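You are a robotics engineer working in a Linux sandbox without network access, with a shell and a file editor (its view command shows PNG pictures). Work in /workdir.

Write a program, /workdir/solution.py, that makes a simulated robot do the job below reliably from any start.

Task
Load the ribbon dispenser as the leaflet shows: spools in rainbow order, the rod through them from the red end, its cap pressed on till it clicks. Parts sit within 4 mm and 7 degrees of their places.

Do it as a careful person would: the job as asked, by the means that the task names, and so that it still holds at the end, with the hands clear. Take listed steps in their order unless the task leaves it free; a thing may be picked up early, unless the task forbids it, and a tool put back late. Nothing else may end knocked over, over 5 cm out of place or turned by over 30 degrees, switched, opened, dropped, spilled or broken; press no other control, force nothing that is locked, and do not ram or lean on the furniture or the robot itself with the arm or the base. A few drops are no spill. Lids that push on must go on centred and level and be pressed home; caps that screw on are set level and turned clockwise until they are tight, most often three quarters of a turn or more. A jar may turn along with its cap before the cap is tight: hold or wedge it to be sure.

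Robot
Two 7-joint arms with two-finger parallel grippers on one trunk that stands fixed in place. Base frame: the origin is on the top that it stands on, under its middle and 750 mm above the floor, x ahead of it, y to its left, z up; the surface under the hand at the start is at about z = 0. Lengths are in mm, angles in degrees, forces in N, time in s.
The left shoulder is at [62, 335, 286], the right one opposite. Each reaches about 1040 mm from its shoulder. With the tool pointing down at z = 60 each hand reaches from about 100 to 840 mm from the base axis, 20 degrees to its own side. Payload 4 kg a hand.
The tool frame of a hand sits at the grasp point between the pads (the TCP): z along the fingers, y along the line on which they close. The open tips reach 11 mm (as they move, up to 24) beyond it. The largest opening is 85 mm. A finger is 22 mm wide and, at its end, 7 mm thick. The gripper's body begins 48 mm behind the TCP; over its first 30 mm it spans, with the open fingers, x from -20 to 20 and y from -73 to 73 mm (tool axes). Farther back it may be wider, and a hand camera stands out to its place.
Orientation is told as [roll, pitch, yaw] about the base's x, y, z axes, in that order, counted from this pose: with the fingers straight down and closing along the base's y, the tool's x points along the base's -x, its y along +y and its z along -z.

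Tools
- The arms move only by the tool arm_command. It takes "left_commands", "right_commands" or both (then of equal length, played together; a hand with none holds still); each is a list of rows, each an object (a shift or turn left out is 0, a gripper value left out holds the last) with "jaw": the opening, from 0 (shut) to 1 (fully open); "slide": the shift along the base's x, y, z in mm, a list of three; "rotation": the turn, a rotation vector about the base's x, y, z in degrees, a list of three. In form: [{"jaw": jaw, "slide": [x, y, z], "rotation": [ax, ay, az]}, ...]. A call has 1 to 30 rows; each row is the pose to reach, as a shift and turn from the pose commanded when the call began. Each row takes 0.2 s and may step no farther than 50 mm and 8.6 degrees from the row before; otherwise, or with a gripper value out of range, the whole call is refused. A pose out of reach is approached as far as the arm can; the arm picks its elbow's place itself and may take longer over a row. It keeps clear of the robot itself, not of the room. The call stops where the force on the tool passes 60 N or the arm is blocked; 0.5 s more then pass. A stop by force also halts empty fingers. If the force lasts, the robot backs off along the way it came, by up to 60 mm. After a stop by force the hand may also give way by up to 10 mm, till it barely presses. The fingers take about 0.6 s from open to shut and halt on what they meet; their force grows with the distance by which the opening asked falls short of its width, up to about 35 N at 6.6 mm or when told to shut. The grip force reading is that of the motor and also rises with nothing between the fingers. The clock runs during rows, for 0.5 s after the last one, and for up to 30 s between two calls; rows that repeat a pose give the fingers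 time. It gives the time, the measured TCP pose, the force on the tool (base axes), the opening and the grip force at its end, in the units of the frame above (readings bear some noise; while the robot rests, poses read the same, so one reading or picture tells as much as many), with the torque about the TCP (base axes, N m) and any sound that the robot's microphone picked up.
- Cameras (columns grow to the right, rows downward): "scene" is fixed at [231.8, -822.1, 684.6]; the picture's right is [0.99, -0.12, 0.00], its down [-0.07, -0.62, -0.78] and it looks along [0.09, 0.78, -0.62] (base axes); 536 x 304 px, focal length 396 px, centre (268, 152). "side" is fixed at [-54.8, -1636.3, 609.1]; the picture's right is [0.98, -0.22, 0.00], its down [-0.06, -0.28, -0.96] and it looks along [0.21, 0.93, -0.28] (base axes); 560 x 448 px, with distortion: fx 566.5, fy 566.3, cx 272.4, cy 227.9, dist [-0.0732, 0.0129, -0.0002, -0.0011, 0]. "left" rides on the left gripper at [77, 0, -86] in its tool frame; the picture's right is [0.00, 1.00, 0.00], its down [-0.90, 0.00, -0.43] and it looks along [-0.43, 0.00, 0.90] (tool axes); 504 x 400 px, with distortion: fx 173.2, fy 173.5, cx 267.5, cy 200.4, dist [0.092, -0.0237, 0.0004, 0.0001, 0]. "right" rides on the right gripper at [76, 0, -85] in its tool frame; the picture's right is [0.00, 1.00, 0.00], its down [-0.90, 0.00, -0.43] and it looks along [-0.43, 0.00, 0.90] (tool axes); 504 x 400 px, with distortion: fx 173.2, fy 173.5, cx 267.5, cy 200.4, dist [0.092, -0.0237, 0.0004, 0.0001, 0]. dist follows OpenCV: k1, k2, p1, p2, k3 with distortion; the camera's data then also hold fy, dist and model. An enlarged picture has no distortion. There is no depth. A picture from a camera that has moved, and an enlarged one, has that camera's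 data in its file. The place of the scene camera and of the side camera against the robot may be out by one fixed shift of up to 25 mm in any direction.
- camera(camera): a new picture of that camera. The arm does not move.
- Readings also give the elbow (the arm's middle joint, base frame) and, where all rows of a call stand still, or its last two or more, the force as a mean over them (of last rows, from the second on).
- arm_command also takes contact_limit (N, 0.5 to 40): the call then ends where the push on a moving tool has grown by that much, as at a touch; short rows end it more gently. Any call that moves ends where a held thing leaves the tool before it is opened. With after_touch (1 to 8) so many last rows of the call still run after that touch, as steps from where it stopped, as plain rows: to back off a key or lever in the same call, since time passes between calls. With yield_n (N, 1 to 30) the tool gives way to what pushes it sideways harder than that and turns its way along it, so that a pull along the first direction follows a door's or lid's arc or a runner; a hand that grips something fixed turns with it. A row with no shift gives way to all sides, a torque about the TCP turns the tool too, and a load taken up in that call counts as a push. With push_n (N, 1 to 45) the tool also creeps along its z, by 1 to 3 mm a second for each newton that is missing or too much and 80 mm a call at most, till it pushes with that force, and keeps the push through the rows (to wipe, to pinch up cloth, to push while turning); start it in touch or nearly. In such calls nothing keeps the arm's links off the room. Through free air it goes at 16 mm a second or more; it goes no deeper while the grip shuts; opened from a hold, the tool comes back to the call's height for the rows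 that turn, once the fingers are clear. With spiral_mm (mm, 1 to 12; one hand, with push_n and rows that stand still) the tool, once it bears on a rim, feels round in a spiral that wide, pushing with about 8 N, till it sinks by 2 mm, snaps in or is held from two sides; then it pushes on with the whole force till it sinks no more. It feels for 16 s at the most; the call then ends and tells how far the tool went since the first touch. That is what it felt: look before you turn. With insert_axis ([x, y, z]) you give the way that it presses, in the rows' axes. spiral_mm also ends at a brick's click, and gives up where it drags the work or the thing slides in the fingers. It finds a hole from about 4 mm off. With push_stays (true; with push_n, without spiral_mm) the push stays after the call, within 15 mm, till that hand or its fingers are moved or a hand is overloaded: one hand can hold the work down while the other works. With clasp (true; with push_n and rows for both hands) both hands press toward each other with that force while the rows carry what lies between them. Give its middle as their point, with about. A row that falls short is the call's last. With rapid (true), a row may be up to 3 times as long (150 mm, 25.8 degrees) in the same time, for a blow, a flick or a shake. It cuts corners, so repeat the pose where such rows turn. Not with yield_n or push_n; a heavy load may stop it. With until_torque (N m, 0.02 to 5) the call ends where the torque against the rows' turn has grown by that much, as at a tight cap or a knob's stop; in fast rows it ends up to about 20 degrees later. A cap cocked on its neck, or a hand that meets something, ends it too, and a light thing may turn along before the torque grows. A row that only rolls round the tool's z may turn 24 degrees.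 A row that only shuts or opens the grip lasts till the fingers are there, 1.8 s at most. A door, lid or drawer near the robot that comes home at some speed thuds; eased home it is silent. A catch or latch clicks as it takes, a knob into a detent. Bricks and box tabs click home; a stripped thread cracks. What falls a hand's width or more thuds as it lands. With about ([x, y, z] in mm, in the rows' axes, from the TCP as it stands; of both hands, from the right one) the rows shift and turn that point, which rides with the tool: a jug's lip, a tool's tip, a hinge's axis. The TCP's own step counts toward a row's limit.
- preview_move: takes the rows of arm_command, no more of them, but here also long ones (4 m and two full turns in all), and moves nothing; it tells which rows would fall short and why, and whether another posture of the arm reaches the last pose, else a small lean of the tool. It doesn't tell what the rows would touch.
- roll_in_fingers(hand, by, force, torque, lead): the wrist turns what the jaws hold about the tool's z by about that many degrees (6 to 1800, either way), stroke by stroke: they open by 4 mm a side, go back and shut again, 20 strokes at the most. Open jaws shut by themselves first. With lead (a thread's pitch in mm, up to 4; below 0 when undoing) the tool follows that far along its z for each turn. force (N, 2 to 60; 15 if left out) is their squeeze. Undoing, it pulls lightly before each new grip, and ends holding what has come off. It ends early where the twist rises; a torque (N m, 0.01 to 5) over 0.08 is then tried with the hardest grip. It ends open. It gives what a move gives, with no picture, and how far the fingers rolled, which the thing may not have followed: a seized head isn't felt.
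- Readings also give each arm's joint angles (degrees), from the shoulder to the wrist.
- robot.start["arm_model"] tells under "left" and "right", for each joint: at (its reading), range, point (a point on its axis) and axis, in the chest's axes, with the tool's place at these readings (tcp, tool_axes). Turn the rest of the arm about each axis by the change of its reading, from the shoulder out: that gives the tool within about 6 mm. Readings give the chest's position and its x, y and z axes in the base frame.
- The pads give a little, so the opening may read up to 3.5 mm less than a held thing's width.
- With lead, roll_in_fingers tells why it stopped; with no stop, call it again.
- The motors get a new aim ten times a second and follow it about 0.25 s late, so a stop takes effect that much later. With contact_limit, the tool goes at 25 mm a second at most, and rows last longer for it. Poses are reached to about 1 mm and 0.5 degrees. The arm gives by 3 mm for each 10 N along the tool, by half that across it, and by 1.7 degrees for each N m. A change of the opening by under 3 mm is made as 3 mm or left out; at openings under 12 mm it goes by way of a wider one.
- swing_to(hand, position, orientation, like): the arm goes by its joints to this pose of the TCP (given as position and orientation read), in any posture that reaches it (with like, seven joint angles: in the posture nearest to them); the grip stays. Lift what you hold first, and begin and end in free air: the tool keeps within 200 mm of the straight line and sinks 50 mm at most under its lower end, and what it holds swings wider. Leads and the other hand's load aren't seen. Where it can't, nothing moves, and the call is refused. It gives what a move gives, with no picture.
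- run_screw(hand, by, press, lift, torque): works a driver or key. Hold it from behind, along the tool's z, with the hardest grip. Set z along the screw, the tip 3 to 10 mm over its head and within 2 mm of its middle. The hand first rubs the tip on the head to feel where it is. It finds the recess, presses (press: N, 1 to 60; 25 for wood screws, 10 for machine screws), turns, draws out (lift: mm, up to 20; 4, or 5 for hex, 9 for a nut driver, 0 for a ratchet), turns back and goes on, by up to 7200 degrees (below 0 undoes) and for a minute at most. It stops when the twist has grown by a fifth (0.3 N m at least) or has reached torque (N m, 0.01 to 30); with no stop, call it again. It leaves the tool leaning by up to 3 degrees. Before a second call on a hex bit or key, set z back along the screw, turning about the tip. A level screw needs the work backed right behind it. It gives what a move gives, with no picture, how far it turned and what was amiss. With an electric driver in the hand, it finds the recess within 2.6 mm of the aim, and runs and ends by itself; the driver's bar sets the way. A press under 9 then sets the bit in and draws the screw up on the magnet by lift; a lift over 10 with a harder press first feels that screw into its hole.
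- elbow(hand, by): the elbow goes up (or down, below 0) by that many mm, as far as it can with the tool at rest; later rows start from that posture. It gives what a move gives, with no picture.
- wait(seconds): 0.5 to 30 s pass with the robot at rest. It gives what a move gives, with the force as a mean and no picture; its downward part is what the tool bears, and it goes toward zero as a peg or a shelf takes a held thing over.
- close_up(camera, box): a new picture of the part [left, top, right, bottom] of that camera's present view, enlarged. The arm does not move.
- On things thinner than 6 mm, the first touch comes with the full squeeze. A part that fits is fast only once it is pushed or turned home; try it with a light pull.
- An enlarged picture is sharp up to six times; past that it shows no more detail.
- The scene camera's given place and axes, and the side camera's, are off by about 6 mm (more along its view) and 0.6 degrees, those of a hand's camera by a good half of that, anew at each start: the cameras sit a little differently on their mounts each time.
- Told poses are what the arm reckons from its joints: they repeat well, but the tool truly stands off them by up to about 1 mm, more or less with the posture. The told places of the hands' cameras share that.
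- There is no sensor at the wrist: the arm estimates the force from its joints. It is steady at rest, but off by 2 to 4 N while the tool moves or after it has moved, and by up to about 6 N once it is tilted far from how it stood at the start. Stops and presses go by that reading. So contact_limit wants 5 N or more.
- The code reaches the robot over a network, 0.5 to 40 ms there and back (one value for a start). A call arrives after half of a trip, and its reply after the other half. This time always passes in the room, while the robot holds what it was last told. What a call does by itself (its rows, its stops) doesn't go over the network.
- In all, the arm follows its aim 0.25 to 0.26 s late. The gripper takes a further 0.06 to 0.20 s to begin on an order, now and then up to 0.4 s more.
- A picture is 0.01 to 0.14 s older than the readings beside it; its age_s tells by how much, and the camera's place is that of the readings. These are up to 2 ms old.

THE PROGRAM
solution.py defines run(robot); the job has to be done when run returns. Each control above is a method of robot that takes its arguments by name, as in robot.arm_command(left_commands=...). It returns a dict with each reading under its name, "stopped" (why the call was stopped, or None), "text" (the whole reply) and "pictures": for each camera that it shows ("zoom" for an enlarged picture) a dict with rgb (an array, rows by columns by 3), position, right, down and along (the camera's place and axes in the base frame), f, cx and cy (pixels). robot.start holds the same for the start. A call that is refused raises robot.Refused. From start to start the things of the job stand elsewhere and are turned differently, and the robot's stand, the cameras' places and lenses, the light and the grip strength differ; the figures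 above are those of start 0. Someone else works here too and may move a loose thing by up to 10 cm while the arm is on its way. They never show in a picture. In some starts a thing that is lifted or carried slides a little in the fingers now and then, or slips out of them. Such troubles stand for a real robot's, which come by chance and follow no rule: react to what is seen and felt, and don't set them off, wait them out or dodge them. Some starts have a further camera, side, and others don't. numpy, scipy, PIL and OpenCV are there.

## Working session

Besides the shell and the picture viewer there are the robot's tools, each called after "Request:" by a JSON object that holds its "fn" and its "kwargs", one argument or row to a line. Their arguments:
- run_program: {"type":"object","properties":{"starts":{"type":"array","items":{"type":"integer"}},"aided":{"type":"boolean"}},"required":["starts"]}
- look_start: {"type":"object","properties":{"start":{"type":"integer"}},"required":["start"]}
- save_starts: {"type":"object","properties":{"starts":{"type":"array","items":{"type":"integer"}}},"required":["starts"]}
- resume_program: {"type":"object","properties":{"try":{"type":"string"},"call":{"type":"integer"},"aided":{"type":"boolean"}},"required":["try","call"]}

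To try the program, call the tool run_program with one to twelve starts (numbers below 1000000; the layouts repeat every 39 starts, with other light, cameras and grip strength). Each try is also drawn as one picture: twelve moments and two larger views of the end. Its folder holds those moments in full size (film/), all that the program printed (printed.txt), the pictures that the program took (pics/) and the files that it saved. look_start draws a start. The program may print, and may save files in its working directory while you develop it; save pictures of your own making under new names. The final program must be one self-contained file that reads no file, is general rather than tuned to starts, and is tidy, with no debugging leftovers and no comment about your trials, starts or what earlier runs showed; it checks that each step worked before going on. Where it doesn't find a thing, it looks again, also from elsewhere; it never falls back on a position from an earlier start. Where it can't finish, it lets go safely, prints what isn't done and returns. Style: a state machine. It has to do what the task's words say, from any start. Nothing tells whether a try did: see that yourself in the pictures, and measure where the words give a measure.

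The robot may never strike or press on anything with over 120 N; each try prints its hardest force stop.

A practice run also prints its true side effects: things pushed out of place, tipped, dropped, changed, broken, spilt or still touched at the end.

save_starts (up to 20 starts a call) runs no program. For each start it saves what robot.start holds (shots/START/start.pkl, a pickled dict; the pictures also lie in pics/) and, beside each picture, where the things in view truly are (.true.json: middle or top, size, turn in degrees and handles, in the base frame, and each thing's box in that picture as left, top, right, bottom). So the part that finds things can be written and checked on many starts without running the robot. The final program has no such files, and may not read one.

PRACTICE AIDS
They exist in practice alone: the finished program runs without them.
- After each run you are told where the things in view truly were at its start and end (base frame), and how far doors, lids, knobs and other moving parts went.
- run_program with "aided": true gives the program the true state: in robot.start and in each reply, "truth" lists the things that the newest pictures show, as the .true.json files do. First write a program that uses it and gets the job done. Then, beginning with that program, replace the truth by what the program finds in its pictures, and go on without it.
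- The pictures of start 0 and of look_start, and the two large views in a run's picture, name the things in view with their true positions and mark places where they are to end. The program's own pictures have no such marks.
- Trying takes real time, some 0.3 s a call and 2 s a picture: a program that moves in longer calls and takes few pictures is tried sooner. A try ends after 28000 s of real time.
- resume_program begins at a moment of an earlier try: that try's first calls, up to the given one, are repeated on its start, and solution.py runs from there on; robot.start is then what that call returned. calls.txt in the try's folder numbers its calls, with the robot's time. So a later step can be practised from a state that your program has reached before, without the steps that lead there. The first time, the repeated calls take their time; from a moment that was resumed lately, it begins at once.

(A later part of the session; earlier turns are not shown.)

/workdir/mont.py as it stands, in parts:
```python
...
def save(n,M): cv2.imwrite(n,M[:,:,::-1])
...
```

Request:
{"fn": "run_program", "kwargs": {
  "starts": [424,425,426,427,428,429,430,431,432,433,434,435]
}}

```text
start 424: the program ran to its end; ended at 520 s after 309 calls; force stops 0; side effects: none; picture: runs/036_start424/film.png
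truly, at the start (base frame, mm): ribbon dispenser middle [187.0, -188.0, 29.0], turned -135.0 degrees; red spool middle [408.0, -327.0, 11.0], turned -5.0 degrees; orange spool middle [199.0, -22.0, 11.0], turned 79.0 degrees; yellow spool middle [507.0, -405.0, 11.0], turned 127.0 degrees; green spool middle [340.0, 175.0, 11.0], turned 64.0 degrees; teal spool middle [313.0, 311.0, 11.0], turned -38.0 degrees; blue spool middle [225.0, -285.0, 11.0], turned -107.0 degrees; purple spool middle [218.0, 182.0, 11.0], turned 56.0 degrees; pink spool middle [315.0, -223.0, 11.0], turned 139.0 degrees; wooden rod middle [432.0, -93.0, 28.0], turned -171.0 degrees; end cap middle [209.0, -391.0, 13.0], turned -28.0 degrees; leaflet middle [627.0, -60.0, 133.0], turned -81.0 degrees; flameless candle middle [501.0, -709.0, 32.0], turned -79.0 degrees; corner post middle [456.0, -820.0, 80.0], turned 11.0 degrees; rod rest middle [429.0, -78.0, 15.0], turned -81.0 degrees; corner post middle [397.0, -831.0, 80.0], turned -79.0 degrees
truly, at the end (base frame, mm): ribbon dispenser middle [269.0, -125.0, 29.0], turned -87.0 degrees; red spool middle [264.0, -29.0, 39.0], turned 3.0 degrees; orange spool middle [265.0, -57.0, 39.0], turned 3.0 degrees; yellow spool middle [267.0, -84.0, 39.0], turned 3.0 degrees; green spool middle [268.0, -112.0, 39.0], turned 3.0 degrees; teal spool middle [270.0, -140.0, 39.0], turned 3.0 degrees; blue spool middle [271.0, -167.0, 39.0], turned -177.0 degrees; purple spool middle [272.0, -195.0, 39.0], turned 3.0 degrees; pink spool middle [274.0, -222.0, 39.0], turned -177.0 degrees; wooden rod middle [268.0, -120.0, 39.0], turned -177.0 degrees; end cap middle [275.0, -259.0, 39.0], turned 3.0 degrees; rod rest middle [429.0, -78.0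, 15.0], turned -81.0 degrees; leaflet middle [627.0, -60.0, 133.0], turned -81.0 degrees
seat (orange): stopped (left hand): the held thing left the tool; the commanded pose is now the measured one
Done: the spools are in rainbow order, the rod is through them and its cap is on.

start 425: the program ran to its end; ended at 485 s after 266 calls; force stops 0; side effects: none; picture: runs/036_start425/film.png
truly, at the start (base frame, mm): ribbon dispenser middle [276.0, -125.0, 29.0], turned -76.0 degrees; red spool middle [229.0, -343.0, 11.0], turned 56.0 degrees; orange spool middle [402.0, 169.0, 11.0], turned 120.0 degrees; yellow spool middle [216.0, -441.0, 11.0], turned 58.0 degrees; green spool middle [195.0, 128.0, 11.0], turned -83.0 degrees; teal spool middle [256.0, 201.0, 11.0], turned -91.0 degrees; blue spool middle [392.0, -425.0, 11.0], turned -38.0 degrees; purple spool middle [327.0, 88.0, 11.0], turned 64.0 degrees; pink spool middle [555.0, -395.0, 11.0], turned 7.0 degrees; wooden rod middle [388.0, -98.0, 28.0], turned -166.0 degrees; end cap middle [448.0, -347.0, 13.0], turned 106.0 degrees; rod rest middle [384.0, -83.0, 15.0], turned -76.0 degrees; leaflet middle [581.0, -51.0, 133.0], turned -76.0 degrees; flameless candle middle [465.0, -745.0, 32.0], turned -79.0 degrees; candle cup middle [367.0, -764.0, 9.0], turned -79.0 degrees; corner post middle [420.0, -856.0, 80.0], turned 11.0 degrees
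truly, at the end (base frame, mm): ribbon dispenser middle [275.0, -124.0, 29.0], turned -76.0 degrees; red spool middle [251.0, -31.0, 39.0], turned -166.0 degrees; orange spool middle [258.0, -57.0, 39.0], turned -166.0 degrees; yellow spool middle [264.0, -83.0, 40.0], turned -166.0 degrees; green spool middle [271.0, -111.0, 40.0], turned -166.0 degrees; teal spool middle [278.0, -137.0, 39.0], turned 14.0 degrees; blue spool middle [285.0, -163.0, 40.0], turned 14.0 degrees; purple spool middle [292.0, -190.0, 39.0], turned 14.0 degrees; pink spool middle [299.0, -217.0, 40.0], turned 14.0 degrees; wooden rod middle [273.0, -119.0, 39.0], turned -166.0 degrees; end cap middle [307.0, -254.0, 39.0], turned 14.0 degrees; rod rest middle [385.0, -83.0, 15.0], turned -77.0 degrees; leaflet middle [581.0, -51.0, 133.0], turned -76.0 degrees
Done: the spools are in rainbow order, the rod is through them and its cap is on.

start 426: the program ran to its end; ended at 453 s after 269 calls; force stops 0; side effects: none; picture: runs/036_start426/film.png
truly, at the start (base frame, mm): ribbon dispenser middle [295.0, -35.0, 29.0], turned -79.0 degrees; red spool middle [406.0, -380.0, 11.0], turned -27.0 degrees; orange spool middle [221.0, 197.0, 11.0], turned -118.0 degrees; yellow spool middle [326.0, -311.0, 11.0], turned -34.0 degrees; green spool middle [137.0, 63.0, 11.0], turned 111.0 degrees; teal spool middle [293.0, 372.0, 11.0], turned -97.0 degrees; blue spool middle [216.0, -339.0, 11.0], turned -102.0 degrees; purple spool middle [363.0, 282.0, 11.0], turned 109.0 degrees; pink spool middle [398.0, -211.0, 11.0], turned -79.0 degrees; wooden rod middle [409.0, -13.0, 28.0], turned -169.0 degrees; end cap middle [138.0, -118.0, 13.0], turned -157.0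 degrees; rod rest middle [405.0, 2.0, 15.0], turned -79.0 degrees; leaflet middle [603.0, 25.0, 133.0], turned -79.0 degrees
truly, at the end (base frame, mm): ribbon dispenser middle [296.0, -34.0, 29.0], turned -79.0 degrees; red spool middle [277.0, 60.0, 39.0], turned 11.0 degrees; orange spool middle [283.0, 33.0, 39.0], turned -169.0 degrees; yellow spool middle [288.0, 6.0, 39.0], turned 11.0 degrees; green spool middle [293.0, -21.0, 39.0], turned -169.0 degrees; teal spool middle [298.0, -48.0, 39.0], turned 11.0 degrees; blue spool middle [304.0, -75.0, 39.0], turned 11.0 degrees; purple spool middle [309.0, -102.0, 39.0], turned 11.0 degrees; pink spool middle [314.0, -130.0, 39.0], turned -169.0 degrees; wooden rod middle [295.0, -29.0, 39.0], turned -169.0 degrees; end cap middle [321.0, -166.0, 39.0], turned -169.0 degrees; rod rest middle [405.0, 2.0, 15.0], turned -79.0 degrees; leaflet middle [603.0, 25.0, 133.0], turned -79.0 degrees; burner cap middle [252.0, 792.0, 185.0], turned -79.0 degrees
seat (red): stopped (left hand): the held thing left the tool; the commanded pose is now the measured one
Done: the spools are in rainbow order, the rod is through them and its cap is on.

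start 427: the program ran to its end; ended at 509 s after 281 calls; force stops 0; side effects: none; picture: runs/036_start427/film.png
truly, at the start (base frame, mm): ribbon dispenser middle [333.0, -75.0, 29.0], turned -79.0 degrees; red spool middle [486.0, -329.0, 11.0], turned -26.0 degrees; orange spool middle [328.0, 313.0, 11.0], turned -31.0 degrees; yellow spool middle [371.0, -481.0, 11.0], turned -133.0 degrees; green spool middle [303.0, 143.0, 11.0], turned -105.0 degrees; teal spool middle [395.0, 198.0, 11.0], turned -47.0 degrees; blue spool middle [424.0, -244.0, 11.0], turned 121.0 degrees; purple spool middle [113.0, 26.0, 11.0], turned -126.0 degrees; pink spool middle [251.0, -209.0, 11.0], turned -109.0 degrees; wooden rod middle [446.0, -52.0, 28.0], turned -169.0 degrees; end cap middle [167.0, -168.0, 13.0], turned 48.0 degrees; leaflet middle [640.0, -12.0, 133.0], turned -79.0 degrees; rod rest middle [442.0, -37.0, 15.0], turned -79.0 degrees
truly, at the end (base frame, mm): ribbon dispenser middle [334.0, -74.0, 29.0], turned -79.0 degrees; red spool middle [316.0, 20.0, 39.0], turned -169.0 degrees; orange spool middle [321.0, -7.0, 39.0], turned -169.0 degrees; yellow spool middle [327.0, -34.0, 39.0], turned -169.0 degrees; green spool middle [332.0, -61.0, 39.0], turned 11.0 degrees; teal spool middle [337.0, -88.0, 39.0], turned -169.0 degrees; blue spool middle [342.0, -115.0, 40.0], turned 11.0 degrees; purple spool middle [347.0, -141.0, 39.0], turned 11.0 degrees; pink spool middle [353.0, -169.0, 39.0], turned -169.0 degrees; wooden rod middle [333.0, -69.0, 39.0], turned -169.0 degrees; end cap middle [360.0, -206.0, 39.0], turned 6.0 degrees; rod rest middle [443.0, -37.0, 15.0], turned -79.0 degrees; leaflet middle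 [640.0, -12.0, 133.0], turned -79.0 degrees; burner cap middle [287.0, 757.0, 185.0], turned -79.0 degrees; burner grate middle [170.0, 734.0, 185.0], turned -79.0 degrees
Done: the spools are in rainbow order, the rod is through them and its cap is on.

start 428: the program ran to its end; ended at 497 s after 285 calls; force stops 0; side effects: none; picture: runs/036_start428/film.png
truly, at the start (base frame, mm): ribbon dispenser middle [454.0, 310.0, 29.0], turned 36.0 degrees; red spool middle [393.0, 125.0, 11.0], turned 23.0 degrees; orange spool middle [877.0, 185.0, 11.0], turned -15.0 degrees; yellow spool middle [237.0, 239.0, 11.0], turned -22.0 degrees; green spool middle [728.0, 229.0, 11.0], turned 66.0 degrees; teal spool middle [654.0, 102.0, 11.0], turned 52.0 degrees; blue spool middle [322.0, 26.0, 11.0], turned -132.0 degrees; purple spool middle [774.0, -6.0, 11.0], turned -154.0 degrees; pink spool middle [183.0, 148.0, 11.0], turned -93.0 degrees; wooden rod middle [522.0, -15.0, 28.0], turned 105.0 degrees; end cap middle [223.0, -79.0, 13.0], turned -164.0 degrees; leaflet middle [574.0, -206.0, 133.0], turned -165.0 degrees; rod rest middle [537.0, -10.0, 15.0], turned -165.0 degrees
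truly, at the end (base frame, mm): ribbon dispenser middle [501.0, 249.0, 29.0], turned 66.0 degrees; red spool middle [462.0, 161.0, 40.0], turned -24.0 degrees; orange spool middle [473.0, 186.0, 40.0], turned -24.0 degrees; yellow spool middle [485.0, 211.0, 40.0], turned -24.0 degrees; green spool middle [496.0, 236.0, 39.0], turned 156.0 degrees; teal spool middle [506.0, 261.0, 40.0], turned 156.0 degrees; blue spool middle [517.0, 286.0, 39.0], turned 156.0 degrees; purple spool middle [529.0, 311.0, 39.0], turned -24.0 degrees; pink spool middle [540.0, 338.0, 39.0], turned -24.0 degrees; wooden rod middle [499.0, 244.0, 39.0], turned 156.0 degrees; end cap middle [556.0, 371.0, 39.0], turned -24.0 degrees; rod rest middle [537.0, -11.0, 15.0], turned -165.0 degrees; leaflet middle [574.0, -206.0, 133.0], turned -165.0 degrees
Done: the spools are in rainbow order, the rod is through them and its cap is on.

start 429: the program ran to its end; ended at 445 s after 259 calls; force stops 0; side effects: none; picture: runs/036_start429/film.png
truly, at the start (base frame, mm): ribbon dispenser middle [332.0, -74.0, 29.0], turned -78.0 degrees; red spool middle [180.0, -294.0, 11.0], turned 172.0 degrees; orange spool middle [266.0, 184.0, 11.0], turned -171.0 degrees; yellow spool middle [156.0, -207.0, 11.0], turned 126.0 degrees; green spool middle [128.0, 25.0, 11.0], turned 19.0 degrees; teal spool middle [414.0, 193.0, 11.0], turned 48.0 degrees; blue spool middle [358.0, -367.0, 11.0], turned 161.0 degrees; purple spool middle [287.0, 341.0, 11.0], turned -46.0 degrees; pink spool middle [439.0, -328.0, 11.0], turned 64.0 degrees; wooden rod middle [445.0, -50.0, 28.0], turned -168.0 degrees; end cap middle [446.0, -232.0, 13.0], turned 15.0 degrees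; leaflet middle [639.0, -9.0, 133.0], turned -78.0 degrees; rod rest middle [442.0, -35.0, 15.0], turned -78.0 degrees; flameless candle middle [501.0, -709.0, 32.0], turned -79.0 degrees; candle cup middle [403.0, -729.0, 9.0], turned -79.0 degrees
truly, at the end (base frame, mm): ribbon dispenser middle [334.0, -71.0, 29.0], turned -79.0 degrees; red spool middle [316.0, 23.0, 39.0], turned -169.0 degrees; orange spool middle [321.0, -4.0, 39.0], turned -169.0 degrees; yellow spool middle [326.0, -31.0, 39.0], turned -169.0 degrees; green spool middle [331.0, -58.0, 39.0], turned -169.0 degrees; teal spool middle [336.0, -85.0, 39.0], turned 11.0 degrees; blue spool middle [342.0, -112.0, 39.0], turned -169.0 degrees; purple spool middle [347.0, -139.0, 40.0], turned -169.0 degrees; pink spool middle [352.0, -166.0, 39.0], turned 11.0 degrees; wooden rod middle [332.0, -66.0, 39.0], turned -169.0 degrees; end cap middle [358.0, -203.0, 39.0], turned 11.0 degrees; rod rest middle [442.0, -35.0, 15.0], turned -78.0 degrees; leaflet middle [639.0, -9.0, 133.0], turned -78.0 degrees; flameless candle middle [501.0, -709.0, 32.0], turned -79.0 degrees; candle cup middle [403.0, -729.0, 9.0], turned -79.0 degrees; corner post middle [456.0, -820.0, 80.0], turned 11.0 degrees
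Done: the spools are in rainbow order, the rod is through them and its cap is on.

start 430: the program ran to its end; ended at 514 s after 310 calls; force stops 0; side effects: none; picture: runs/036_start430/film.png
truly, at the start (base frame, mm): ribbon dispenser middle [495.0, 98.0, 29.0], turned -163.0 degrees; red spool middle [380.0, 276.0, 11.0], turned 79.0 degrees; orange spool middle [795.0, 249.0, 11.0], turned 11.0 degrees; yellow spool middle [292.0, 56.0, 11.0], turned 49.0 degrees; green spool middle [590.0, 259.0, 11.0], turned -124.0 degrees; teal spool middle [721.0, 191.0, 11.0], turned -2.0 degrees; blue spool middle [217.0, -19.0, 11.0], turned -6.0 degrees; purple spool middle [707.0, 346.0, 11.0], turned 31.0 degrees; pink spool middle [326.0, 203.0, 11.0], turned 5.0 degrees; wooden rod middle [528.0, -12.0, 28.0], turned 107.0 degrees; end cap middle [170.0, 131.0, 13.0], turned 43.0 degrees; leaflet middle [586.0, -202.0, 133.0], turned -163.0 degrees; rod rest middle [542.0, -7.0, 15.0], turned -163.0 degrees
truly, at the end (base frame, mm): ribbon dispenser middle [485.0, 104.0, 29.0], turned -159.0 degrees; red spool middle [575.0, 139.0, 39.0], turned 111.0 degrees; orange spool middle [549.0, 129.0, 39.0], turned -69.0 degrees; yellow spool middle [523.0, 119.0, 39.0], turned 111.0 degrees; green spool middle [498.0, 109.0, 39.0], turned 111.0 degrees; teal spool middle [472.0, 99.0, 39.0], turned -69.0 degrees; blue spool middle [446.0, 89.0, 39.0], turned -69.0 degrees; purple spool middle [422.0, 80.0, 39.0], turned -69.0 degrees; pink spool middle [395.0, 70.0, 39.0], turned 111.0 degrees; wooden rod middle [490.0, 106.0, 39.0], turned -69.0 degrees; end cap middle [360.0, 56.0, 39.0], turned 111.0 degrees; rod rest middle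 [542.0, -7.0, 15.0], turned -163.0 degrees; leaflet middle [586.0, -202.0, 133.0], turned -163.0 degrees
seat (green): stopped (left hand): the held thing left the tool; the commanded pose is now the measured one
thread (rod): the rod's tip was caught
Done: the spools are in rainbow order, the rod is through them and its cap is on.

start 431: the program ran to its end; ended at 543 s after 308 calls; force stops 0; side effects: none; picture: runs/036_start431/film.png
truly, at the start (base frame, mm): ribbon dispenser middle [258.0, -143.0, 29.0], turned -77.0 degrees; red spool middle [470.0, -475.0, 11.0], turned 168.0 degrees; orange spool middle [437.0, 246.0, 11.0], turned -119.0 degrees; yellow spool middle [229.0, -521.0, 11.0], turned 111.0 degrees; green spool middle [373.0, 142.0, 11.0], turned -42.0 degrees; teal spool middle [176.0, 156.0, 11.0], turned -81.0 degrees; blue spool middle [193.0, -314.0, 11.0], turned -36.0 degrees; purple spool middle [96.0, 216.0, 11.0], turned 5.0 degrees; pink spool middle [434.0, -376.0, 11.0], turned -32.0 degrees; wooden rod middle [370.0, -117.0, 28.0], turned -167.0 degrees; end cap middle [287.0, -350.0, 13.0], turned 88.0 degrees; leaflet middle [563.0, -73.0, 133.0], turned -77.0 degrees; rod rest middle [366.0, -103.0, 15.0], turned -77.0 degrees
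truly, at the end (base frame, mm): ribbon dispenser middle [268.0, -206.0, 29.0], turned -75.0 degrees; red spool middle [243.0, -114.0, 39.0], turned 15.0 degrees; orange spool middle [250.0, -140.0, 39.0], turned 15.0 degrees; yellow spool middle [258.0, -167.0, 39.0], turned -165.0 degrees; green spool middle [265.0, -193.0, 39.0], turned 15.0 degrees; teal spool middle [272.0, -220.0, 39.0], turned -165.0 degrees; blue spool middle [279.0, -247.0, 39.0], turned 15.0 degrees; purple spool middle [286.0, -273.0, 39.0], turned -165.0 degrees; pink spool middle [293.0, -299.0, 39.0], turned -165.0 degrees; wooden rod middle [266.0, -201.0, 39.0], turned -165.0 degrees; end cap middle [302.0, -336.0, 39.0], turned -165.0 degrees; rod rest middle [366.0, -103.0, 15.0], turned -77.0 degrees; leaflet middle [563.0, -73.0, 133.0], turned -77.0 degrees; burner cap middle [217.0, 686.0, 185.0], turned -79.0 degrees; burner grate middle [99.0, 663.0, 185.0], turned -79.0 degrees
seat (red): the dispenser is not in sight
set_down (red): stopped (left hand): the held thing left the tool; the commanded pose is now the measured one
Done: the spools are in rainbow order, the rod is through them and its cap is on.

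start 432: the program ran to its end; ended at 528 s after 300 calls; force stops 0; side effects: none; picture: runs/036_start432/film.png
truly, at the start (base frame, mm): ribbon dispenser middle [174.0, -89.0, 29.0], turned 43.0 degrees; red spool middle [366.0, -397.0, 11.0], turned -150.0 degrees; orange spool middle [314.0, 333.0, 11.0], turned -124.0 degrees; yellow spool middle [322.0, -250.0, 11.0], turned -83.0 degrees; green spool middle [218.0, 141.0, 11.0], turned 27.0 degrees; teal spool middle [323.0, 186.0, 11.0], turned -114.0 degrees; blue spool middle [485.0, -355.0, 11.0], turned 117.0 degrees; purple spool middle [415.0, 348.0, 11.0], turned 81.0 degrees; pink spool middle [336.0, -72.0, 11.0], turned 82.0 degrees; wooden rod middle [444.0, 23.0, 28.0], turned -169.0 degrees; end cap middle [431.0, -241.0, 13.0], turned -131.0 degrees; leaflet middle [638.0, 61.0, 133.0], turned -79.0 degrees; rod rest middle [440.0, 37.0, 15.0], turned -79.0 degrees; flameless candle middle [501.0, -639.0, 32.0], turned -79.0 degrees; candle cup middle [402.0, -658.0, 9.0], turned -79.0 degrees
truly, at the end (base frame, mm): ribbon dispenser middle [302.0, -124.0, 29.0], turned 106.0 degrees; red spool middle [329.0, -217.0, 39.0], turned 16.0 degrees; orange spool middle [321.0, -190.0, 39.0], turned -164.0 degrees; yellow spool middle [314.0, -164.0, 39.0], turned 16.0 degrees; green spool middle [306.0, -137.0, 39.0], turned 16.0 degrees; teal spool middle [298.0, -111.0, 39.0], turned -164.0 degrees; blue spool middle [291.0, -85.0, 39.0], turned -164.0 degrees; purple spool middle [283.0, -59.0, 40.0], turned 16.0 degrees; pink spool middle [276.0, -32.0, 39.0], turned -164.0 degrees; wooden rod middle [304.0, -129.0, 39.0], turned -164.0 degrees; end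 cap middle [266.0, 5.0, 39.0], turned -164.0 degrees; rod rest middle [440.0, 37.0, 15.0], turned -79.0 degrees; leaflet middle [638.0, 61.0, 133.0], turned -79.0 degrees; flameless candle middle [501.0, -639.0, 32.0], turned -79.0 degrees; corner post middle [456.0, -749.0, 80.0], turned 11.0 degrees; candle cup middle [402.0, -658.0, 9.0], turned -79.0 degrees
Done: the spools are in rainbow order, the rod is through them and its cap is on.

start 433: the program ran to its end; ended at 446 s after 259 calls; force stops 0; side effects: none; picture: runs/036_start433/film.png
truly, at the start (base frame, mm): ribbon dispenser middle [330.0, -141.0, 29.0], turned -79.0 degrees; red spool middle [141.0, -263.0, 11.0], turned 146.0 degrees; orange spool middle [174.0, 128.0, 11.0], turned -24.0 degrees; yellow spool middle [405.0, -421.0, 11.0], turned -84.0 degrees; green spool middle [135.0, -74.0, 11.0], turned 133.0 degrees; teal spool middle [199.0, 34.0, 11.0], turned -62.0 degrees; blue spool middle [325.0, -352.0, 11.0], turned 65.0 degrees; purple spool middle [263.0, 220.0, 11.0], turned 116.0 degrees; pink spool middle [537.0, -378.0, 11.0], turned -70.0 degrees; wooden rod middle [444.0, -119.0, 28.0], turned -169.0 degrees; end cap middle [329.0, -444.0, 13.0], turned -127.0 degrees; leaflet middle [638.0, -81.0, 133.0], turned -79.0 degrees; rod rest middle [440.0, -104.0, 15.0], turned -79.0 degrees; flameless candle middle [501.0, -780.0, 32.0], turned -79.0 degrees; candle cup middle [403.0, -799.0, 9.0], turned -79.0 degrees
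truly, at the end (base frame, mm): ribbon dispenser middle [331.0, -141.0, 29.0], turned -79.0 degrees; red spool middle [314.0, -47.0, 39.0], turned -169.0 degrees; orange spool middle [319.0, -74.0, 39.0], turned -169.0 degrees; yellow spool middle [324.0, -101.0, 39.0], turned 11.0 degrees; green spool middle [329.0, -128.0, 39.0], turned -169.0 degrees; teal spool middle [334.0, -155.0, 39.0], turned 11.0 degrees; blue spool middle [339.0, -181.0, 39.0], turned -169.0 degrees; purple spool middle [344.0, -208.0, 39.0], turned -169.0 degrees; pink spool middle [349.0, -236.0, 39.0], turned 11.0 degrees; wooden rod middle [330.0, -136.0, 39.0], turned -169.0 degrees; end cap middle [356.0, -273.0, 39.0], turned 11.0 degrees; rod rest middle [440.0, -104.0, 15.0], turned -79.0 degrees; leaflet middle [638.0, -81.0, 133.0], turned -79.0 degrees; burner cap middle [287.0, 686.0, 185.0], turned -79.0 degrees
Done: the spools are in rainbow order, the rod is through them and its cap is on.

start 434: the program ran to its end; ended at 459 s after 273 calls; force stops 0; side effects: none; picture: runs/036_start434/film.png
truly, at the start (base frame, mm): ribbon dispenser middle [326.0, -16.0, 29.0], turned -78.0 degrees; red spool middle [438.0, -282.0, 11.0], turned -170.0 degrees; orange spool middle [366.0, 314.0, 11.0], turned 145.0 degrees; yellow spool middle [177.0, -225.0, 11.0], turned 154.0 degrees; green spool middle [207.0, 112.0, 11.0], turned 152.0 degrees; teal spool middle [390.0, 218.0, 11.0], turned -151.0 degrees; blue spool middle [483.0, -376.0, 11.0], turned -12.0 degrees; purple spool middle [100.0, 133.0, 11.0], turned -17.0 degrees; pink spool middle [260.0, -192.0, 11.0], turned -104.0 degrees; wooden rod middle [439.0, 9.0, 28.0], turned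 -168.0 degrees; end cap middle [200.0, -95.0, 13.0], turned -27.0 degrees; leaflet middle [632.0, 52.0, 133.0], turned -78.0 degrees; rod rest middle [435.0, 24.0, 15.0], turned -78.0 degrees
truly, at the end (base frame, mm): ribbon dispenser middle [330.0, -15.0, 29.0], turned -80.0 degrees; red spool middle [314.0, 80.0, 39.0], turned -170.0 degrees; orange spool middle [319.0, 53.0, 39.0], turned 10.0 degrees; yellow spool middle [323.0, 25.0, 39.0], turned -170.0 degrees; green spool middle [328.0, -2.0, 39.0], turned -170.0 degrees; teal spool middle [333.0, -28.0, 39.0], turned -170.0 degrees; blue spool middle [338.0, -56.0, 39.0], turned 10.0 degrees; purple spool middle [343.0, -83.0, 39.0], turned 10.0 degrees; pink spool middle [348.0, -110.0, 39.0], turned -170.0 degrees; wooden rod middle [329.0, -9.0, 39.0], turned -170.0 degrees; end cap middle [353.0, -147.0, 39.0], turned 10.0 degrees; rod rest middle [435.0, 24.0, 15.0], turned -77.0 degrees; leaflet middle [632.0, 52.0, 133.0], turned -78.0 degrees; flameless candle middle [501.0, -639.0, 32.0], turned -79.0 degrees; corner post middle [456.0, -749.0, 80.0], turned 11.0 degrees; candle cup middle [402.0, -658.0, 9.0], turned -79.0 degrees
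Done: the spools are in rainbow order, the rod is through them and its cap is on.

start 435: the program ran to its end; ended at 497 s after 279 calls; force stops 0; side effects: none; picture: runs/036_start435/film.png
truly, at the start (base frame, mm): ribbon dispenser middle [260.0, -70.0, 29.0], turned -79.0 degrees; red spool middle [215.0, -308.0, 11.0], turned -14.0 degrees; orange spool middle [140.0, 66.0, 11.0], turned -151.0 degrees; yellow spool middle [120.0, -212.0, 11.0], turned 106.0 degrees; green spool middle [192.0, 189.0, 11.0], turned -13.0 degrees; teal spool middle [337.0, 223.0, 11.0], turned -136.0 degrees; blue spool middle [158.0, -364.0, 11.0], turned 119.0 degrees; purple spool middle [69.0, 148.0, 11.0], turned 124.0 degrees; pink spool middle [394.0, -328.0, 11.0], turned 80.0 degrees; wooden rod middle [373.0, -48.0, 28.0], turned -169.0 degrees; end cap middle [274.0, -440.0, 13.0], turned 121.0 degrees; flameless candle middle [430.0, -710.0, 32.0], turned -79.0 degrees; corner post middle [385.0, -820.0, 80.0], turned 11.0 degrees; candle cup middle [332.0, -729.0, 9.0], turned -79.0 degrees; corner post middle [326.0, -832.0, 80.0], turned -79.0 degrees; leaflet middle [568.0, -10.0, 133.0], turned -79.0 degrees
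truly, at the end (base frame, mm): ribbon dispenser middle [258.0, -71.0, 29.0], turned -78.0 degrees; red spool middle [238.0, 23.0, 39.0], turned 12.0 degrees; orange spool middle [244.0, -4.0, 39.0], turned 12.0 degrees; yellow spool middle [249.0, -31.0, 40.0], turned -168.0 degrees; green spool middle [255.0, -58.0, 39.0], turned -168.0 degrees; teal spool middle [261.0, -85.0, 39.0], turned -168.0 degrees; blue spool middle [266.0, -112.0, 39.0], turned -168.0 degrees; purple spool middle [272.0, -139.0, 39.0], turned -168.0 degrees; pink spool middle [277.0, -166.0, 39.0], turned -168.0 degrees; wooden rod middle [256.0, -66.0, 39.0], turned -168.0 degrees; end cap middle [285.0, -203.0, 39.0], turned -168.0 degrees; rod rest middle [370.0, -34.0, 15.0], turned -79.0 degrees; leaflet middle [568.0, -10.0, 133.0], turned -79.0 degrees; burner cap middle [217.0, 757.0, 185.0], turned -79.0 degrees; burner grate middle [99.0, 734.0, 185.0], turned -79.0 degrees
Done: the spools are in rainbow order, the rod is through them and its cap is on.
```

```bash
cd /workdir && cat > tmp/end036.py <<'EOF'
import numpy as np
D={
424:((269,-125,-87),[(264,-29,39,3),(265,-57,39,3),(267,-84,39,3),(268,-112,39,3),(270,-140,39,3),(271,-167,39,-177),(272,-195,39,3),(274,-222,39,-177),(268,-120,39,-177),(275,-259,39,3)]),
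425:((275,-124,-76),[(251,-31,39,-166),(258,-57,39,-166),(264,-83,40,-166),(271,-111,40,-166),(278,-137,39,14),(285,-163,40,14),(292,-190,39,14),(299,-217,40,14),(273,-119,39,-166),(307,-254,39,14)]),
426:((296,-34,-79),[(277,60,39,11),(283,33,39,-169),(288,6,39,11),(293,-21,39,-169),(298,-48,39,11),(304,-75,39,11),(309,-102,39,11),(314,-130,39,-169),(295,-29,39,-169),(321,-166,39,-169)]),
427:((334,-74,-79),[(316,20,39,-169),(321,-7,39,-169),(327,-34,39,-169),(332,-61,39,11),(337,-88,39,-169),(342,-115,40,11),(347,-141,39,11),(353,-169,39,-169),(333,-69,39,-169),(360,-206,39,6)]),
428:((501,249,66),[(462,161,40,-24),(473,186,40,-24),(485,211,40,-24),(496,236,39,156),(506,261,40,156),(517,286,39,156),(529,311,39,-24),(540,338,39,-24),(499,244,39,156),(556,371,39,-24)]),
429:((334,-71,-79),[(316,23,39,-169),(321,-4,39,-169),(326,-31,39,-169),(331,-58,39,-169),(336,-85,39,11),(342,-112,39,-169),(347,-139,40,-169),(352,-166,39,11),(332,-66,39,-169),(358,-203,39,11)]),
430:((485,104,-159),[(575,139,39,111),(549,129,39,-69),(523,119,39,111),(498,109,39,111),(472,99,39,-69),(446,89,39,-69),(422,80,39,-69),(395,70,39,111),(490,106,39,-69),(360,56,39,111)]),
431:((268,-206,-75),[(243,-114,39,15),(250,-140,39,15),(258,-167,39,-165),(265,-193,39,15),(272,-220,39,-165),(279,-247,39,15),(286,-273,39,-165),(293,-299,39,-165),(266,-201,39,-165),(302,-336,39,-165)]),
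432:((302,-124,106),[(329,-217,39,16),(321,-190,39,-164),(314,-164,39,16),(306,-137,39,16),(298,-111,39,-164),(291,-85,39,-164),(283,-59,40,16),(276,-32,39,-164),(304,-129,39,-164),(266,5,39,-164)]),
433:((331,-141,-79),[(314,-47,39,-169),(319,-74,39,-169),(324,-101,39,11),(329,-128,39,-169),(334,-155,39,11),(339,-181,39,-169),(344,-208,39,-169),(349,-236,39,11),(330,-136,39,-169),(356,-273,39,11)]),
434:((330,-15,-80),[(314,80,39,-170),(319,53,39,10),(323,25,39,-170),(328,-2,39,-170),(333,-28,39,-170),(338,-56,39,10),(343,-83,39,10),(348,-110,39,-170),(329,-9,39,-170),(353,-147,39,10)]),
435:((258,-71,-78),[(238,23,39,12),(244,-4,39,12),(249,-31,40,-168),(255,-58,39,-168),(261,-85,39,-168),(266,-112,39,-168),(272,-139,39,-168),(277,-166,39,-168),(256,-66,39,-168),(285,-203,39,-168)]),
}
EOF
sed -n '/^for s/,$p' tmp/end025.py >> tmp/end036.py; python tmp/end036.py
ls runs/036_start427/pics | tail -8; ls runs/036_start427/film
```

```text
424 spool max off 1.5 rod -5.0 -0.7 cap 134.1 -1.0 rod->cap 139.2 turn 0.0
425 spool max off 1.7 rod -5.3 -0.7 cap 133.9 -0.4 rod->cap 139.2 turn 0.0
426 spool max off 1.6 rod -5.1 -0.0 cap 134.3 -0.6 rod->cap 139.4 turn 0.0
427 spool max off 1.1 rod -5.1 -0.0 cap 134.5 0.3 rod->cap 139.6 turn 5.0
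428 spool max off 1.3 rod -5.4 -0.2 cap 133.8 -0.6 rod->cap 139.2 turn 0.0
429 spool max off 1.1 rod -5.3 -1.0 cap 134.2 -1.6 rod->cap 139.4 turn 0.0
430 spool max off 1.3 rod -5.4 -0.1 cap 133.9 0.0 rod->cap 139.3 turn 0.0
431 spool max off 1.2 rod -5.3 -0.6 cap 134.4 -0.8 rod->cap 139.7 turn 0.0
432 spool max off 1.5 rod -5.4 -0.5 cap 133.9 -1.0 rod->cap 139.3 turn 0.0
433 spool max off 1.4 rod -5.1 -0.0 cap 134.3 -0.6 rod->cap 139.4 turn 0.0
434 spool max off 1.3 rod -6.1 0.1 cap 134.0 -0.3 rod->cap 140.1 turn 0.0
435 spool max off 1.3 rod -5.3 -0.9 cap 134.7 -1.0 rod->cap 140.0 turn 0.0
298_left.json
298_left.png
303_right.json
303_right.png
306_zoom.json
306_zoom.png
322_right.json
322_right.png
00_0s.png
01_27s.png
02_56s.png
03_73s.png
04_106s.png
05_132s.png
06_172s.png
07_220s.png
08_278s.png
09_327s.png
10_412s.png
11_509s.png
```

```bash
cd /workdir && python -c "
from PIL import Image
a=Image.open('runs/036_start427/pics/322_right.png'); print(a.size)
import glob
print(sorted(glob.glob('runs/036_start427/pics/*.png'))[-6:])
a.resize((1008,800),Image.LANCZOS).save('tmp/v427.png')"; tail -5 runs/036_start427/calls.txt
```

```text
(504, 400)
['runs/036_start427/pics/278_right.png', 'runs/036_start427/pics/285_right.png', 'runs/036_start427/pics/298_left.png', 'runs/036_start427/pics/303_right.png', 'runs/036_start427/pics/306_zoom.png', 'runs/036_start427/pics/322_right.png']
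270 497.8 s arm_command
271 501.6 s swing_to
272 506.5 s swing_to
273 509.4 s swing_to
274 509.4 s camera
```

View /workdir/tmp/v427.png

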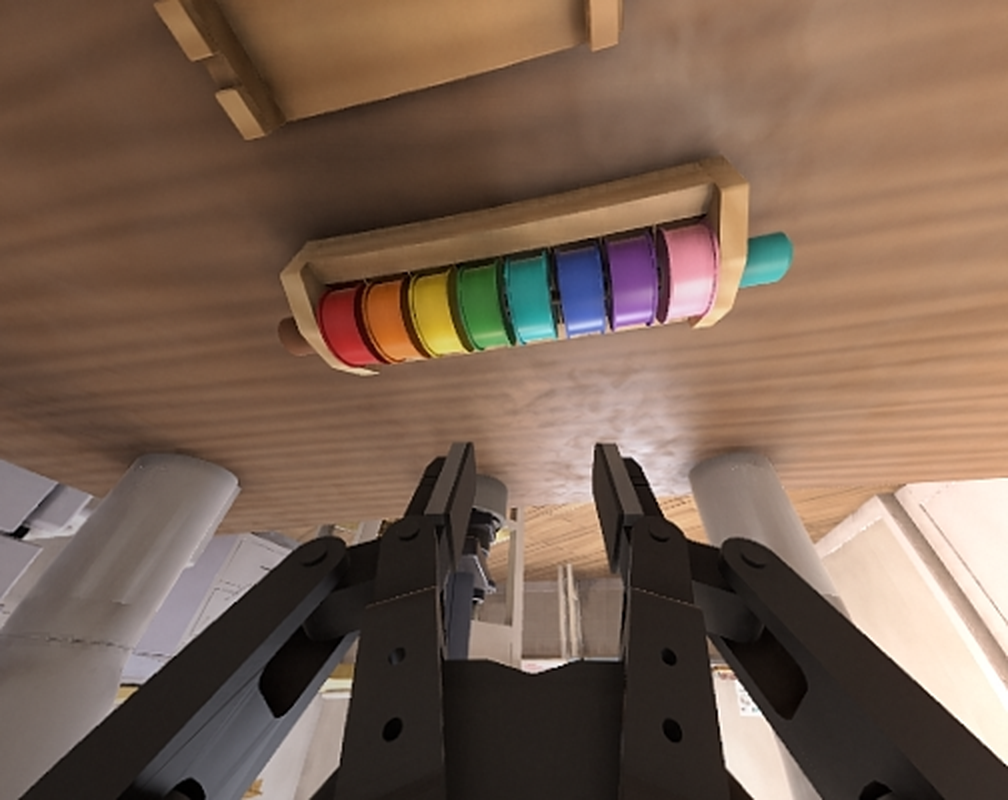

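Request:
{"fn": "run_program", "kwargs": {
  "starts": [436,437,438]
}}

```text
start 436: the program ran to its end; ended at 451 s after 269 calls; force stops 0; side effects: none; picture: runs/037_start436/film.png
truly, at the start (base frame, mm): ribbon dispenser middle [330.0, -141.0, 29.0], turned -79.0 degrees; red spool middle [191.0, -222.0, 11.0], turned -14.0 degrees; orange spool middle [48.0, 183.0, 11.0], turned -35.0 degrees; yellow spool middle [187.0, -457.0, 11.0], turned -34.0 degrees; green spool middle [175.0, -14.0, 11.0], turned -150.0 degrees; teal spool middle [328.0, 138.0, 11.0], turned -41.0 degrees; blue spool middle [400.0, -444.0, 11.0], turned 176.0 degrees; purple spool middle [400.0, 84.0, 11.0], turned 131.0 degrees; pink spool middle [588.0, -406.0, 11.0], turned 86.0 degrees; wooden rod middle [444.0, -119.0, 28.0], turned -169.0 degrees; end cap middle [293.0, -435.0, 13.0], turned -168.0 degrees; leaflet middle [638.0, -81.0, 133.0], turned -79.0 degrees; rod rest middle [440.0, -104.0, 15.0], turned -79.0 degrees; flameless candle middle [501.0, -780.0, 32.0], turned -79.0 degrees; candle cup middle [403.0, -799.0, 9.0], turned -79.0 degrees; corner post middle [456.0, -891.0, 80.0], turned 11.0 degrees
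truly, at the end (base frame, mm): ribbon dispenser middle [322.0, -138.0, 29.0], turned -75.0 degrees; red spool middle [297.0, -46.0, 39.0], turned 15.0 degrees; orange spool middle [304.0, -72.0, 39.0], turned -165.0 degrees; yellow spool middle [312.0, -99.0, 39.0], turned 15.0 degrees; green spool middle [319.0, -126.0, 40.0], turned -165.0 degrees; teal spool middle [326.0, -151.0, 39.0], turned -165.0 degrees; blue spool middle [333.0, -179.0, 39.0], turned -165.0 degrees; purple spool middle [340.0, -205.0, 39.0], turned 15.0 degrees; pink spool middle [348.0, -232.0, 39.0], turned -165.0 degrees; wooden rod middle [320.0, -133.0, 39.0], turned -165.0 degrees; end cap middle [357.0, -268.0, 39.0], turned -165.0 degrees; rod rest middle [440.0, -104.0, 15.0], turned -79.0 degrees; leaflet middle [638.0, -81.0, 133.0], turned -79.0 degrees; burner cap middle [287.0, 686.0, 185.0], turned -79.0 degrees
brace (cap): stopped (right hand): the held thing left the tool; the commanded pose is now the measured one
Done: the spools are in rainbow order, the rod is through them and its cap is on.

start 437: the program ran to its end; ended at 464 s after 296 calls; force stops 0; side effects: none; picture: runs/037_start437/film.png
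truly, at the start (base frame, mm): ribbon dispenser middle [326.0, -54.0, 29.0], turned -77.0 degrees; red spool middle [230.0, -165.0, 11.0], turned -113.0 degrees; orange spool middle [452.0, 310.0, 11.0], turned -33.0 degrees; yellow spool middle [438.0, -311.0, 11.0], turned 54.0 degrees; green spool middle [117.0, -8.0, 11.0], turned 26.0 degrees; teal spool middle [364.0, 172.0, 11.0], turned 31.0 degrees; blue spool middle [309.0, -246.0, 11.0], turned 145.0 degrees; purple spool middle [70.0, 177.0, 11.0], turned -3.0 degrees; pink spool middle [188.0, -425.0, 11.0], turned 155.0 degrees; wooden rod middle [438.0, -28.0, 28.0], turned -167.0 degrees; end cap middle [301.0, -330.0, 13.0], turned -170.0 degrees; leaflet middle [631.0, 17.0, 133.0], turned -77.0 degrees; rod rest middle [434.0, -13.0, 15.0], turned -77.0 degrees
truly, at the end (base frame, mm): ribbon dispenser middle [275.0, -100.0, 29.0], turned -78.0 degrees; red spool middle [254.0, -6.0, 39.0], turned 12.0 degrees; orange spool middle [260.0, -32.0, 39.0], turned -168.0 degrees; yellow spool middle [266.0, -60.0, 39.0], turned 12.0 degrees; green spool middle [272.0, -87.0, 39.0], turned -168.0 degrees; teal spool middle [278.0, -112.0, 40.0], turned 12.0 degrees; blue spool middle [284.0, -141.0, 39.0], turned 12.0 degrees; purple spool middle [290.0, -167.0, 39.0], turned -168.0 degrees; pink spool middle [296.0, -194.0, 39.0], turned -168.0 degrees; wooden rod middle [273.0, -94.0, 39.0], turned -167.0 degrees; end cap middle [301.0, -330.0, 13.0], turned -170.0 degrees; rod rest middle [435.0, -13.0, 15.0], turned -77.0 degrees; leaflet middle [631.0, 17.0, 133.0], turned -77.0 degrees; flameless candle middle [501.0, -709.0, 32.0], turned -79.0 degrees; candle cup middle [403.0, -729.0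, 9.0], turned -79.0 degrees; corner post middle [456.0, -820.0, 80.0], turned 11.0 degrees
fetch (cap): no arm has a free way there
fetch (cap): no arm has a free way there
fetch (cap): no arm has a free way there
fetch (cap): no arm has a free way there
fetch (cap): no arm has a free way there
fetch (cap): no arm has a free way there
fetch (cap): no arm has a free way there
fetch (cap): no arm has a free way there
fetch (cap): no arm has a free way there
fetch (cap): no arm has a free way there
fetch (cap): no arm has a free way there
fetch (cap): no arm has a free way there
fetch (cap): no arm has a free way there
Not done: cap

start 438: the program ran to its end; ended at 528 s after 320 calls; force stops 0; side effects: none; picture: runs/037_start438/film.png
truly, at the start (base frame, mm): ribbon dispenser middle [169.0, -33.0, 29.0], turned -131.0 degrees; red spool middle [280.0, -191.0, 11.0], turned 178.0 degrees; orange spool middle [259.0, 202.0, 11.0], turned 110.0 degrees; yellow spool middle [226.0, -275.0, 11.0], turned 152.0 degrees; green spool middle [443.0, 263.0, 11.0], turned 172.0 degrees; teal spool middle [324.0, 305.0, 11.0], turned -6.0 degrees; blue spool middle [532.0, -276.0, 11.0], turned 87.0 degrees; purple spool middle [308.0, 89.0, 11.0], turned 180.0 degrees; pink spool middle [445.0, -309.0, 11.0], turned -22.0 degrees; wooden rod middle [431.0, -70.0, 28.0], turned -164.0 degrees; end cap middle [392.0, -270.0, 13.0], turned -128.0 degrees; leaflet middle [621.0, -17.0, 133.0], turned -74.0 degrees; rod rest middle [426.0, -56.0, 15.0], turned -74.0 degrees
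truly, at the end (base frame, mm): ribbon dispenser middle [157.0, -49.0, 29.0], turned -132.0 degrees; red spool middle [221.0, 22.0, 39.0], turned 138.0 degrees; orange spool middle [203.0, 2.0, 39.0], turned -42.0 degrees; yellow spool middle [184.0, -19.0, 39.0], turned 138.0 degrees; green spool middle [166.0, -39.0, 39.0], turned -42.0 degrees; teal spool middle [148.0, -60.0, 39.0], turned -42.0 degrees; blue spool middle [129.0, -81.0, 39.0], turned -42.0 degrees; purple spool middle [111.0, -101.0, 39.0], turned 138.0 degrees; pink spool middle [92.0, -122.0, 39.0], turned -42.0 degrees; wooden rod middle [161.0, -45.0, 39.0], turned -42.0 degrees; end cap middle [67.0, -149.0, 39.0], turned -42.0 degrees; rod rest middle [426.0, -56.0, 15.0], turned -74.0 degrees; flameless candle middle [501.0, -709.0, 32.0], turned -79.0 degrees; candle cup middle [403.0, -729.0, 9.0], turned -79.0 degrees; corner post middle [456.0, -820.0, 80.0], turned 11.0 degrees; corner post middle [397.0, -831.0, 80.0], turned -79.0 degrees
seat (pink): the spool does not go down into its slot
Done: the spools are in rainbow order, the rod is through them and its cap is on.
```

```bash
cd /workdir && cmp solution.py tmp/solution_034.py && cmp solution.py runs/036_start435/solution.py && echo same; grep -nE "open\(|pickle|truth|import os|imwrite|\.save\(|np\.load|TODO|debug|trial|earlier run|start [0-9]" solution.py; awk 'length>100' solution.py | wc -l; cat runs/03[456]_start*/printed.txt | cut -c1-75 | sed 's/(\(left\|right\) hand)//; s/ in row [0-9]//' | sort | uniq -c | sort -rn
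```

```text
same
0
     36 Done: the spools are in rainbow order, the rod is through them and its cap 
      1 thread (rod): the rod's tip was caught
      1 set_down (red): stopped : the held thing left the tool; the comm
      1 seat (red): the dispenser is not in sight
      1 seat (red): stopped : the held thing left the tool; the commande
      1 seat (pink): stopped : the held thing left the tool; the command
      1 seat (orange): stopped : the held thing left the tool; the comma
      1 seat (green): stopped : the held thing left the tool; the comman
      1 fetch (red): stopped : the held thing left the tool; th
      1 fetch (blue): stopped : the held thing left the tool; t
      1 brace (cap): stopped : the held thing left the tool; the comman
```

View /workdir/runs/037_start437/film.png

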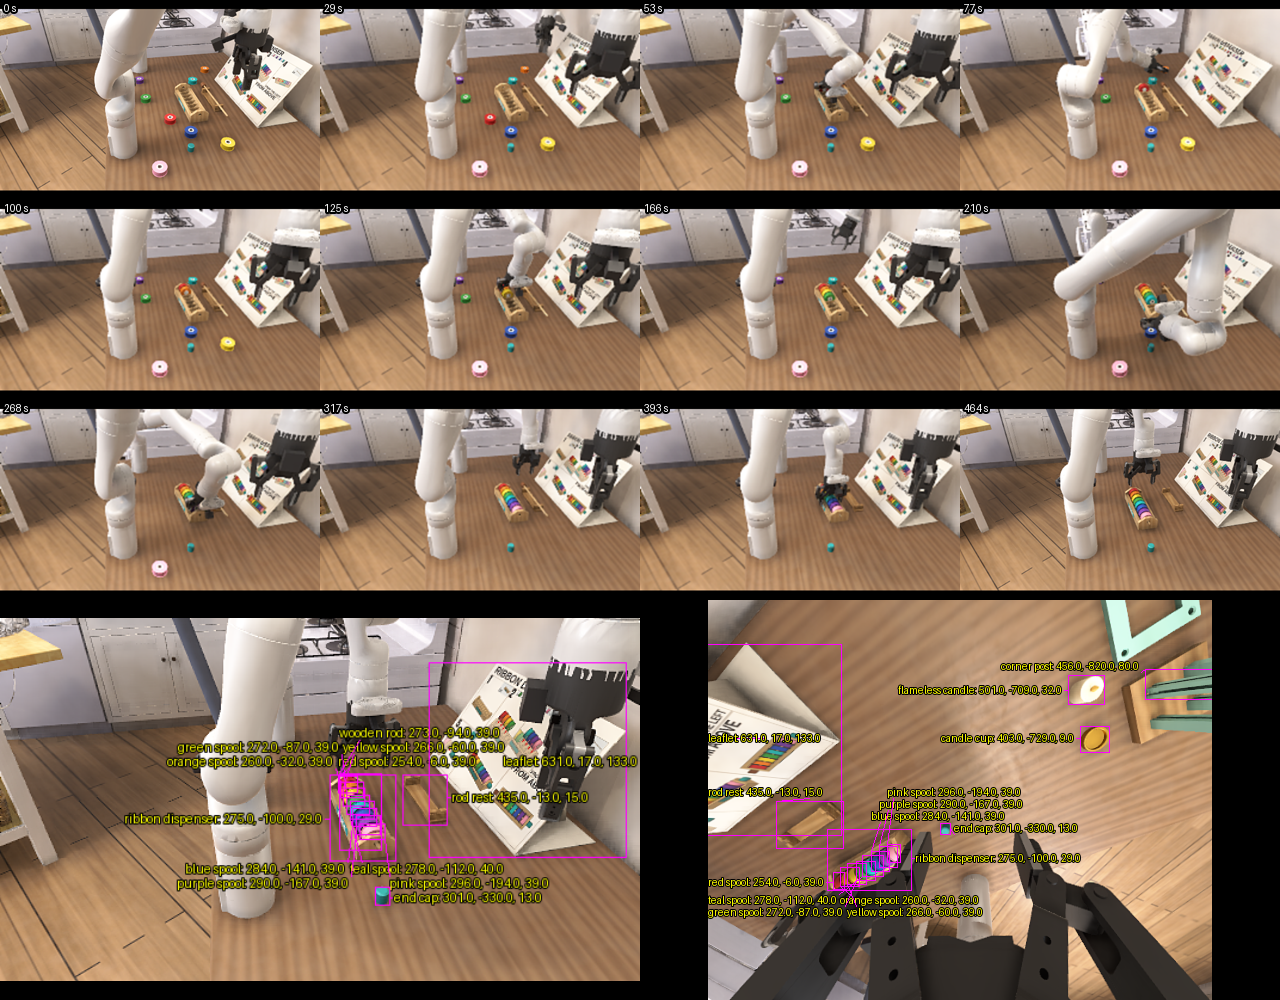

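```bash
cd /workdir
tail -62 runs/037_start437/calls.txt | awk '{printf "%s:%s ",$1,$4}'; echo; ls runs/037_start437/pics/*.png | tail -32 | xargs -n1 basename | tr '\n' ' '; cat runs/037_start437/pics/$(ls runs/037_start437/pics | grep json | tail -1) | head -c 600
```

```text
233:arm_command 234:arm_command 235:arm_command 236:arm_command 237:camera 238:arm_command 239:arm_command 240:arm_command 241:swing_to 242:camera 243:camera 244:camera 245:camera 246:camera 247:camera 248:camera 249:camera 250:swing_to 251:swing_to 252:arm_command 253:camera 254:arm_command 255:arm_command 256:arm_command 257:arm_command 258:arm_command 259:arm_command 260:arm_command 261:arm_command 262:arm_command 263:arm_command 264:camera 265:arm_command 266:arm_command 267:arm_command 268:swing_to 269:camera 270:camera 271:camera 272:camera 273:camera 274:camera 275:camera 276:camera 277:swing_to 278:swing_to 279:arm_command 280:camera 281:arm_command 282:arm_command 283:arm_command 284:arm_command 285:arm_command 286:arm_command 287:arm_command 288:arm_command 289:arm_command 290:arm_command 291:camera 292:arm_command 293:arm_command 294:arm_command 
246_right.png 248_right.png 255_left.png 256_right.png 257_left.png 258_right.png 259_left.png 260_right.png 261_left.png 262_right.png 266_left.png 277_left.png 282_left.png 283_right.png 284_left.png 285_right.png 286_left.png 287_right.png 288_left.png 289_right.png 294_left.png 305_left.png 310_left.png 311_right.png 312_left.png 314_right.png 315_left.png 316_right.png 317_left.png 318_right.png 322_left.png 333_left.png {"position": [291.7, -175.5, 176.0], "right": [-0.9777, -0.2099, 0.0015], "down": [-0.1889, 0.8829, 0.4298], "along": [-0.0916, 0.4199, -0.9029], "f": 173.2, "cx": 267.5, "cy": 200.4, "fy": 173.5, "dist": [0.092, -0.0237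, 0.0004, 0.0001, 0], "model": "radial", "age_s": 0.048}
```

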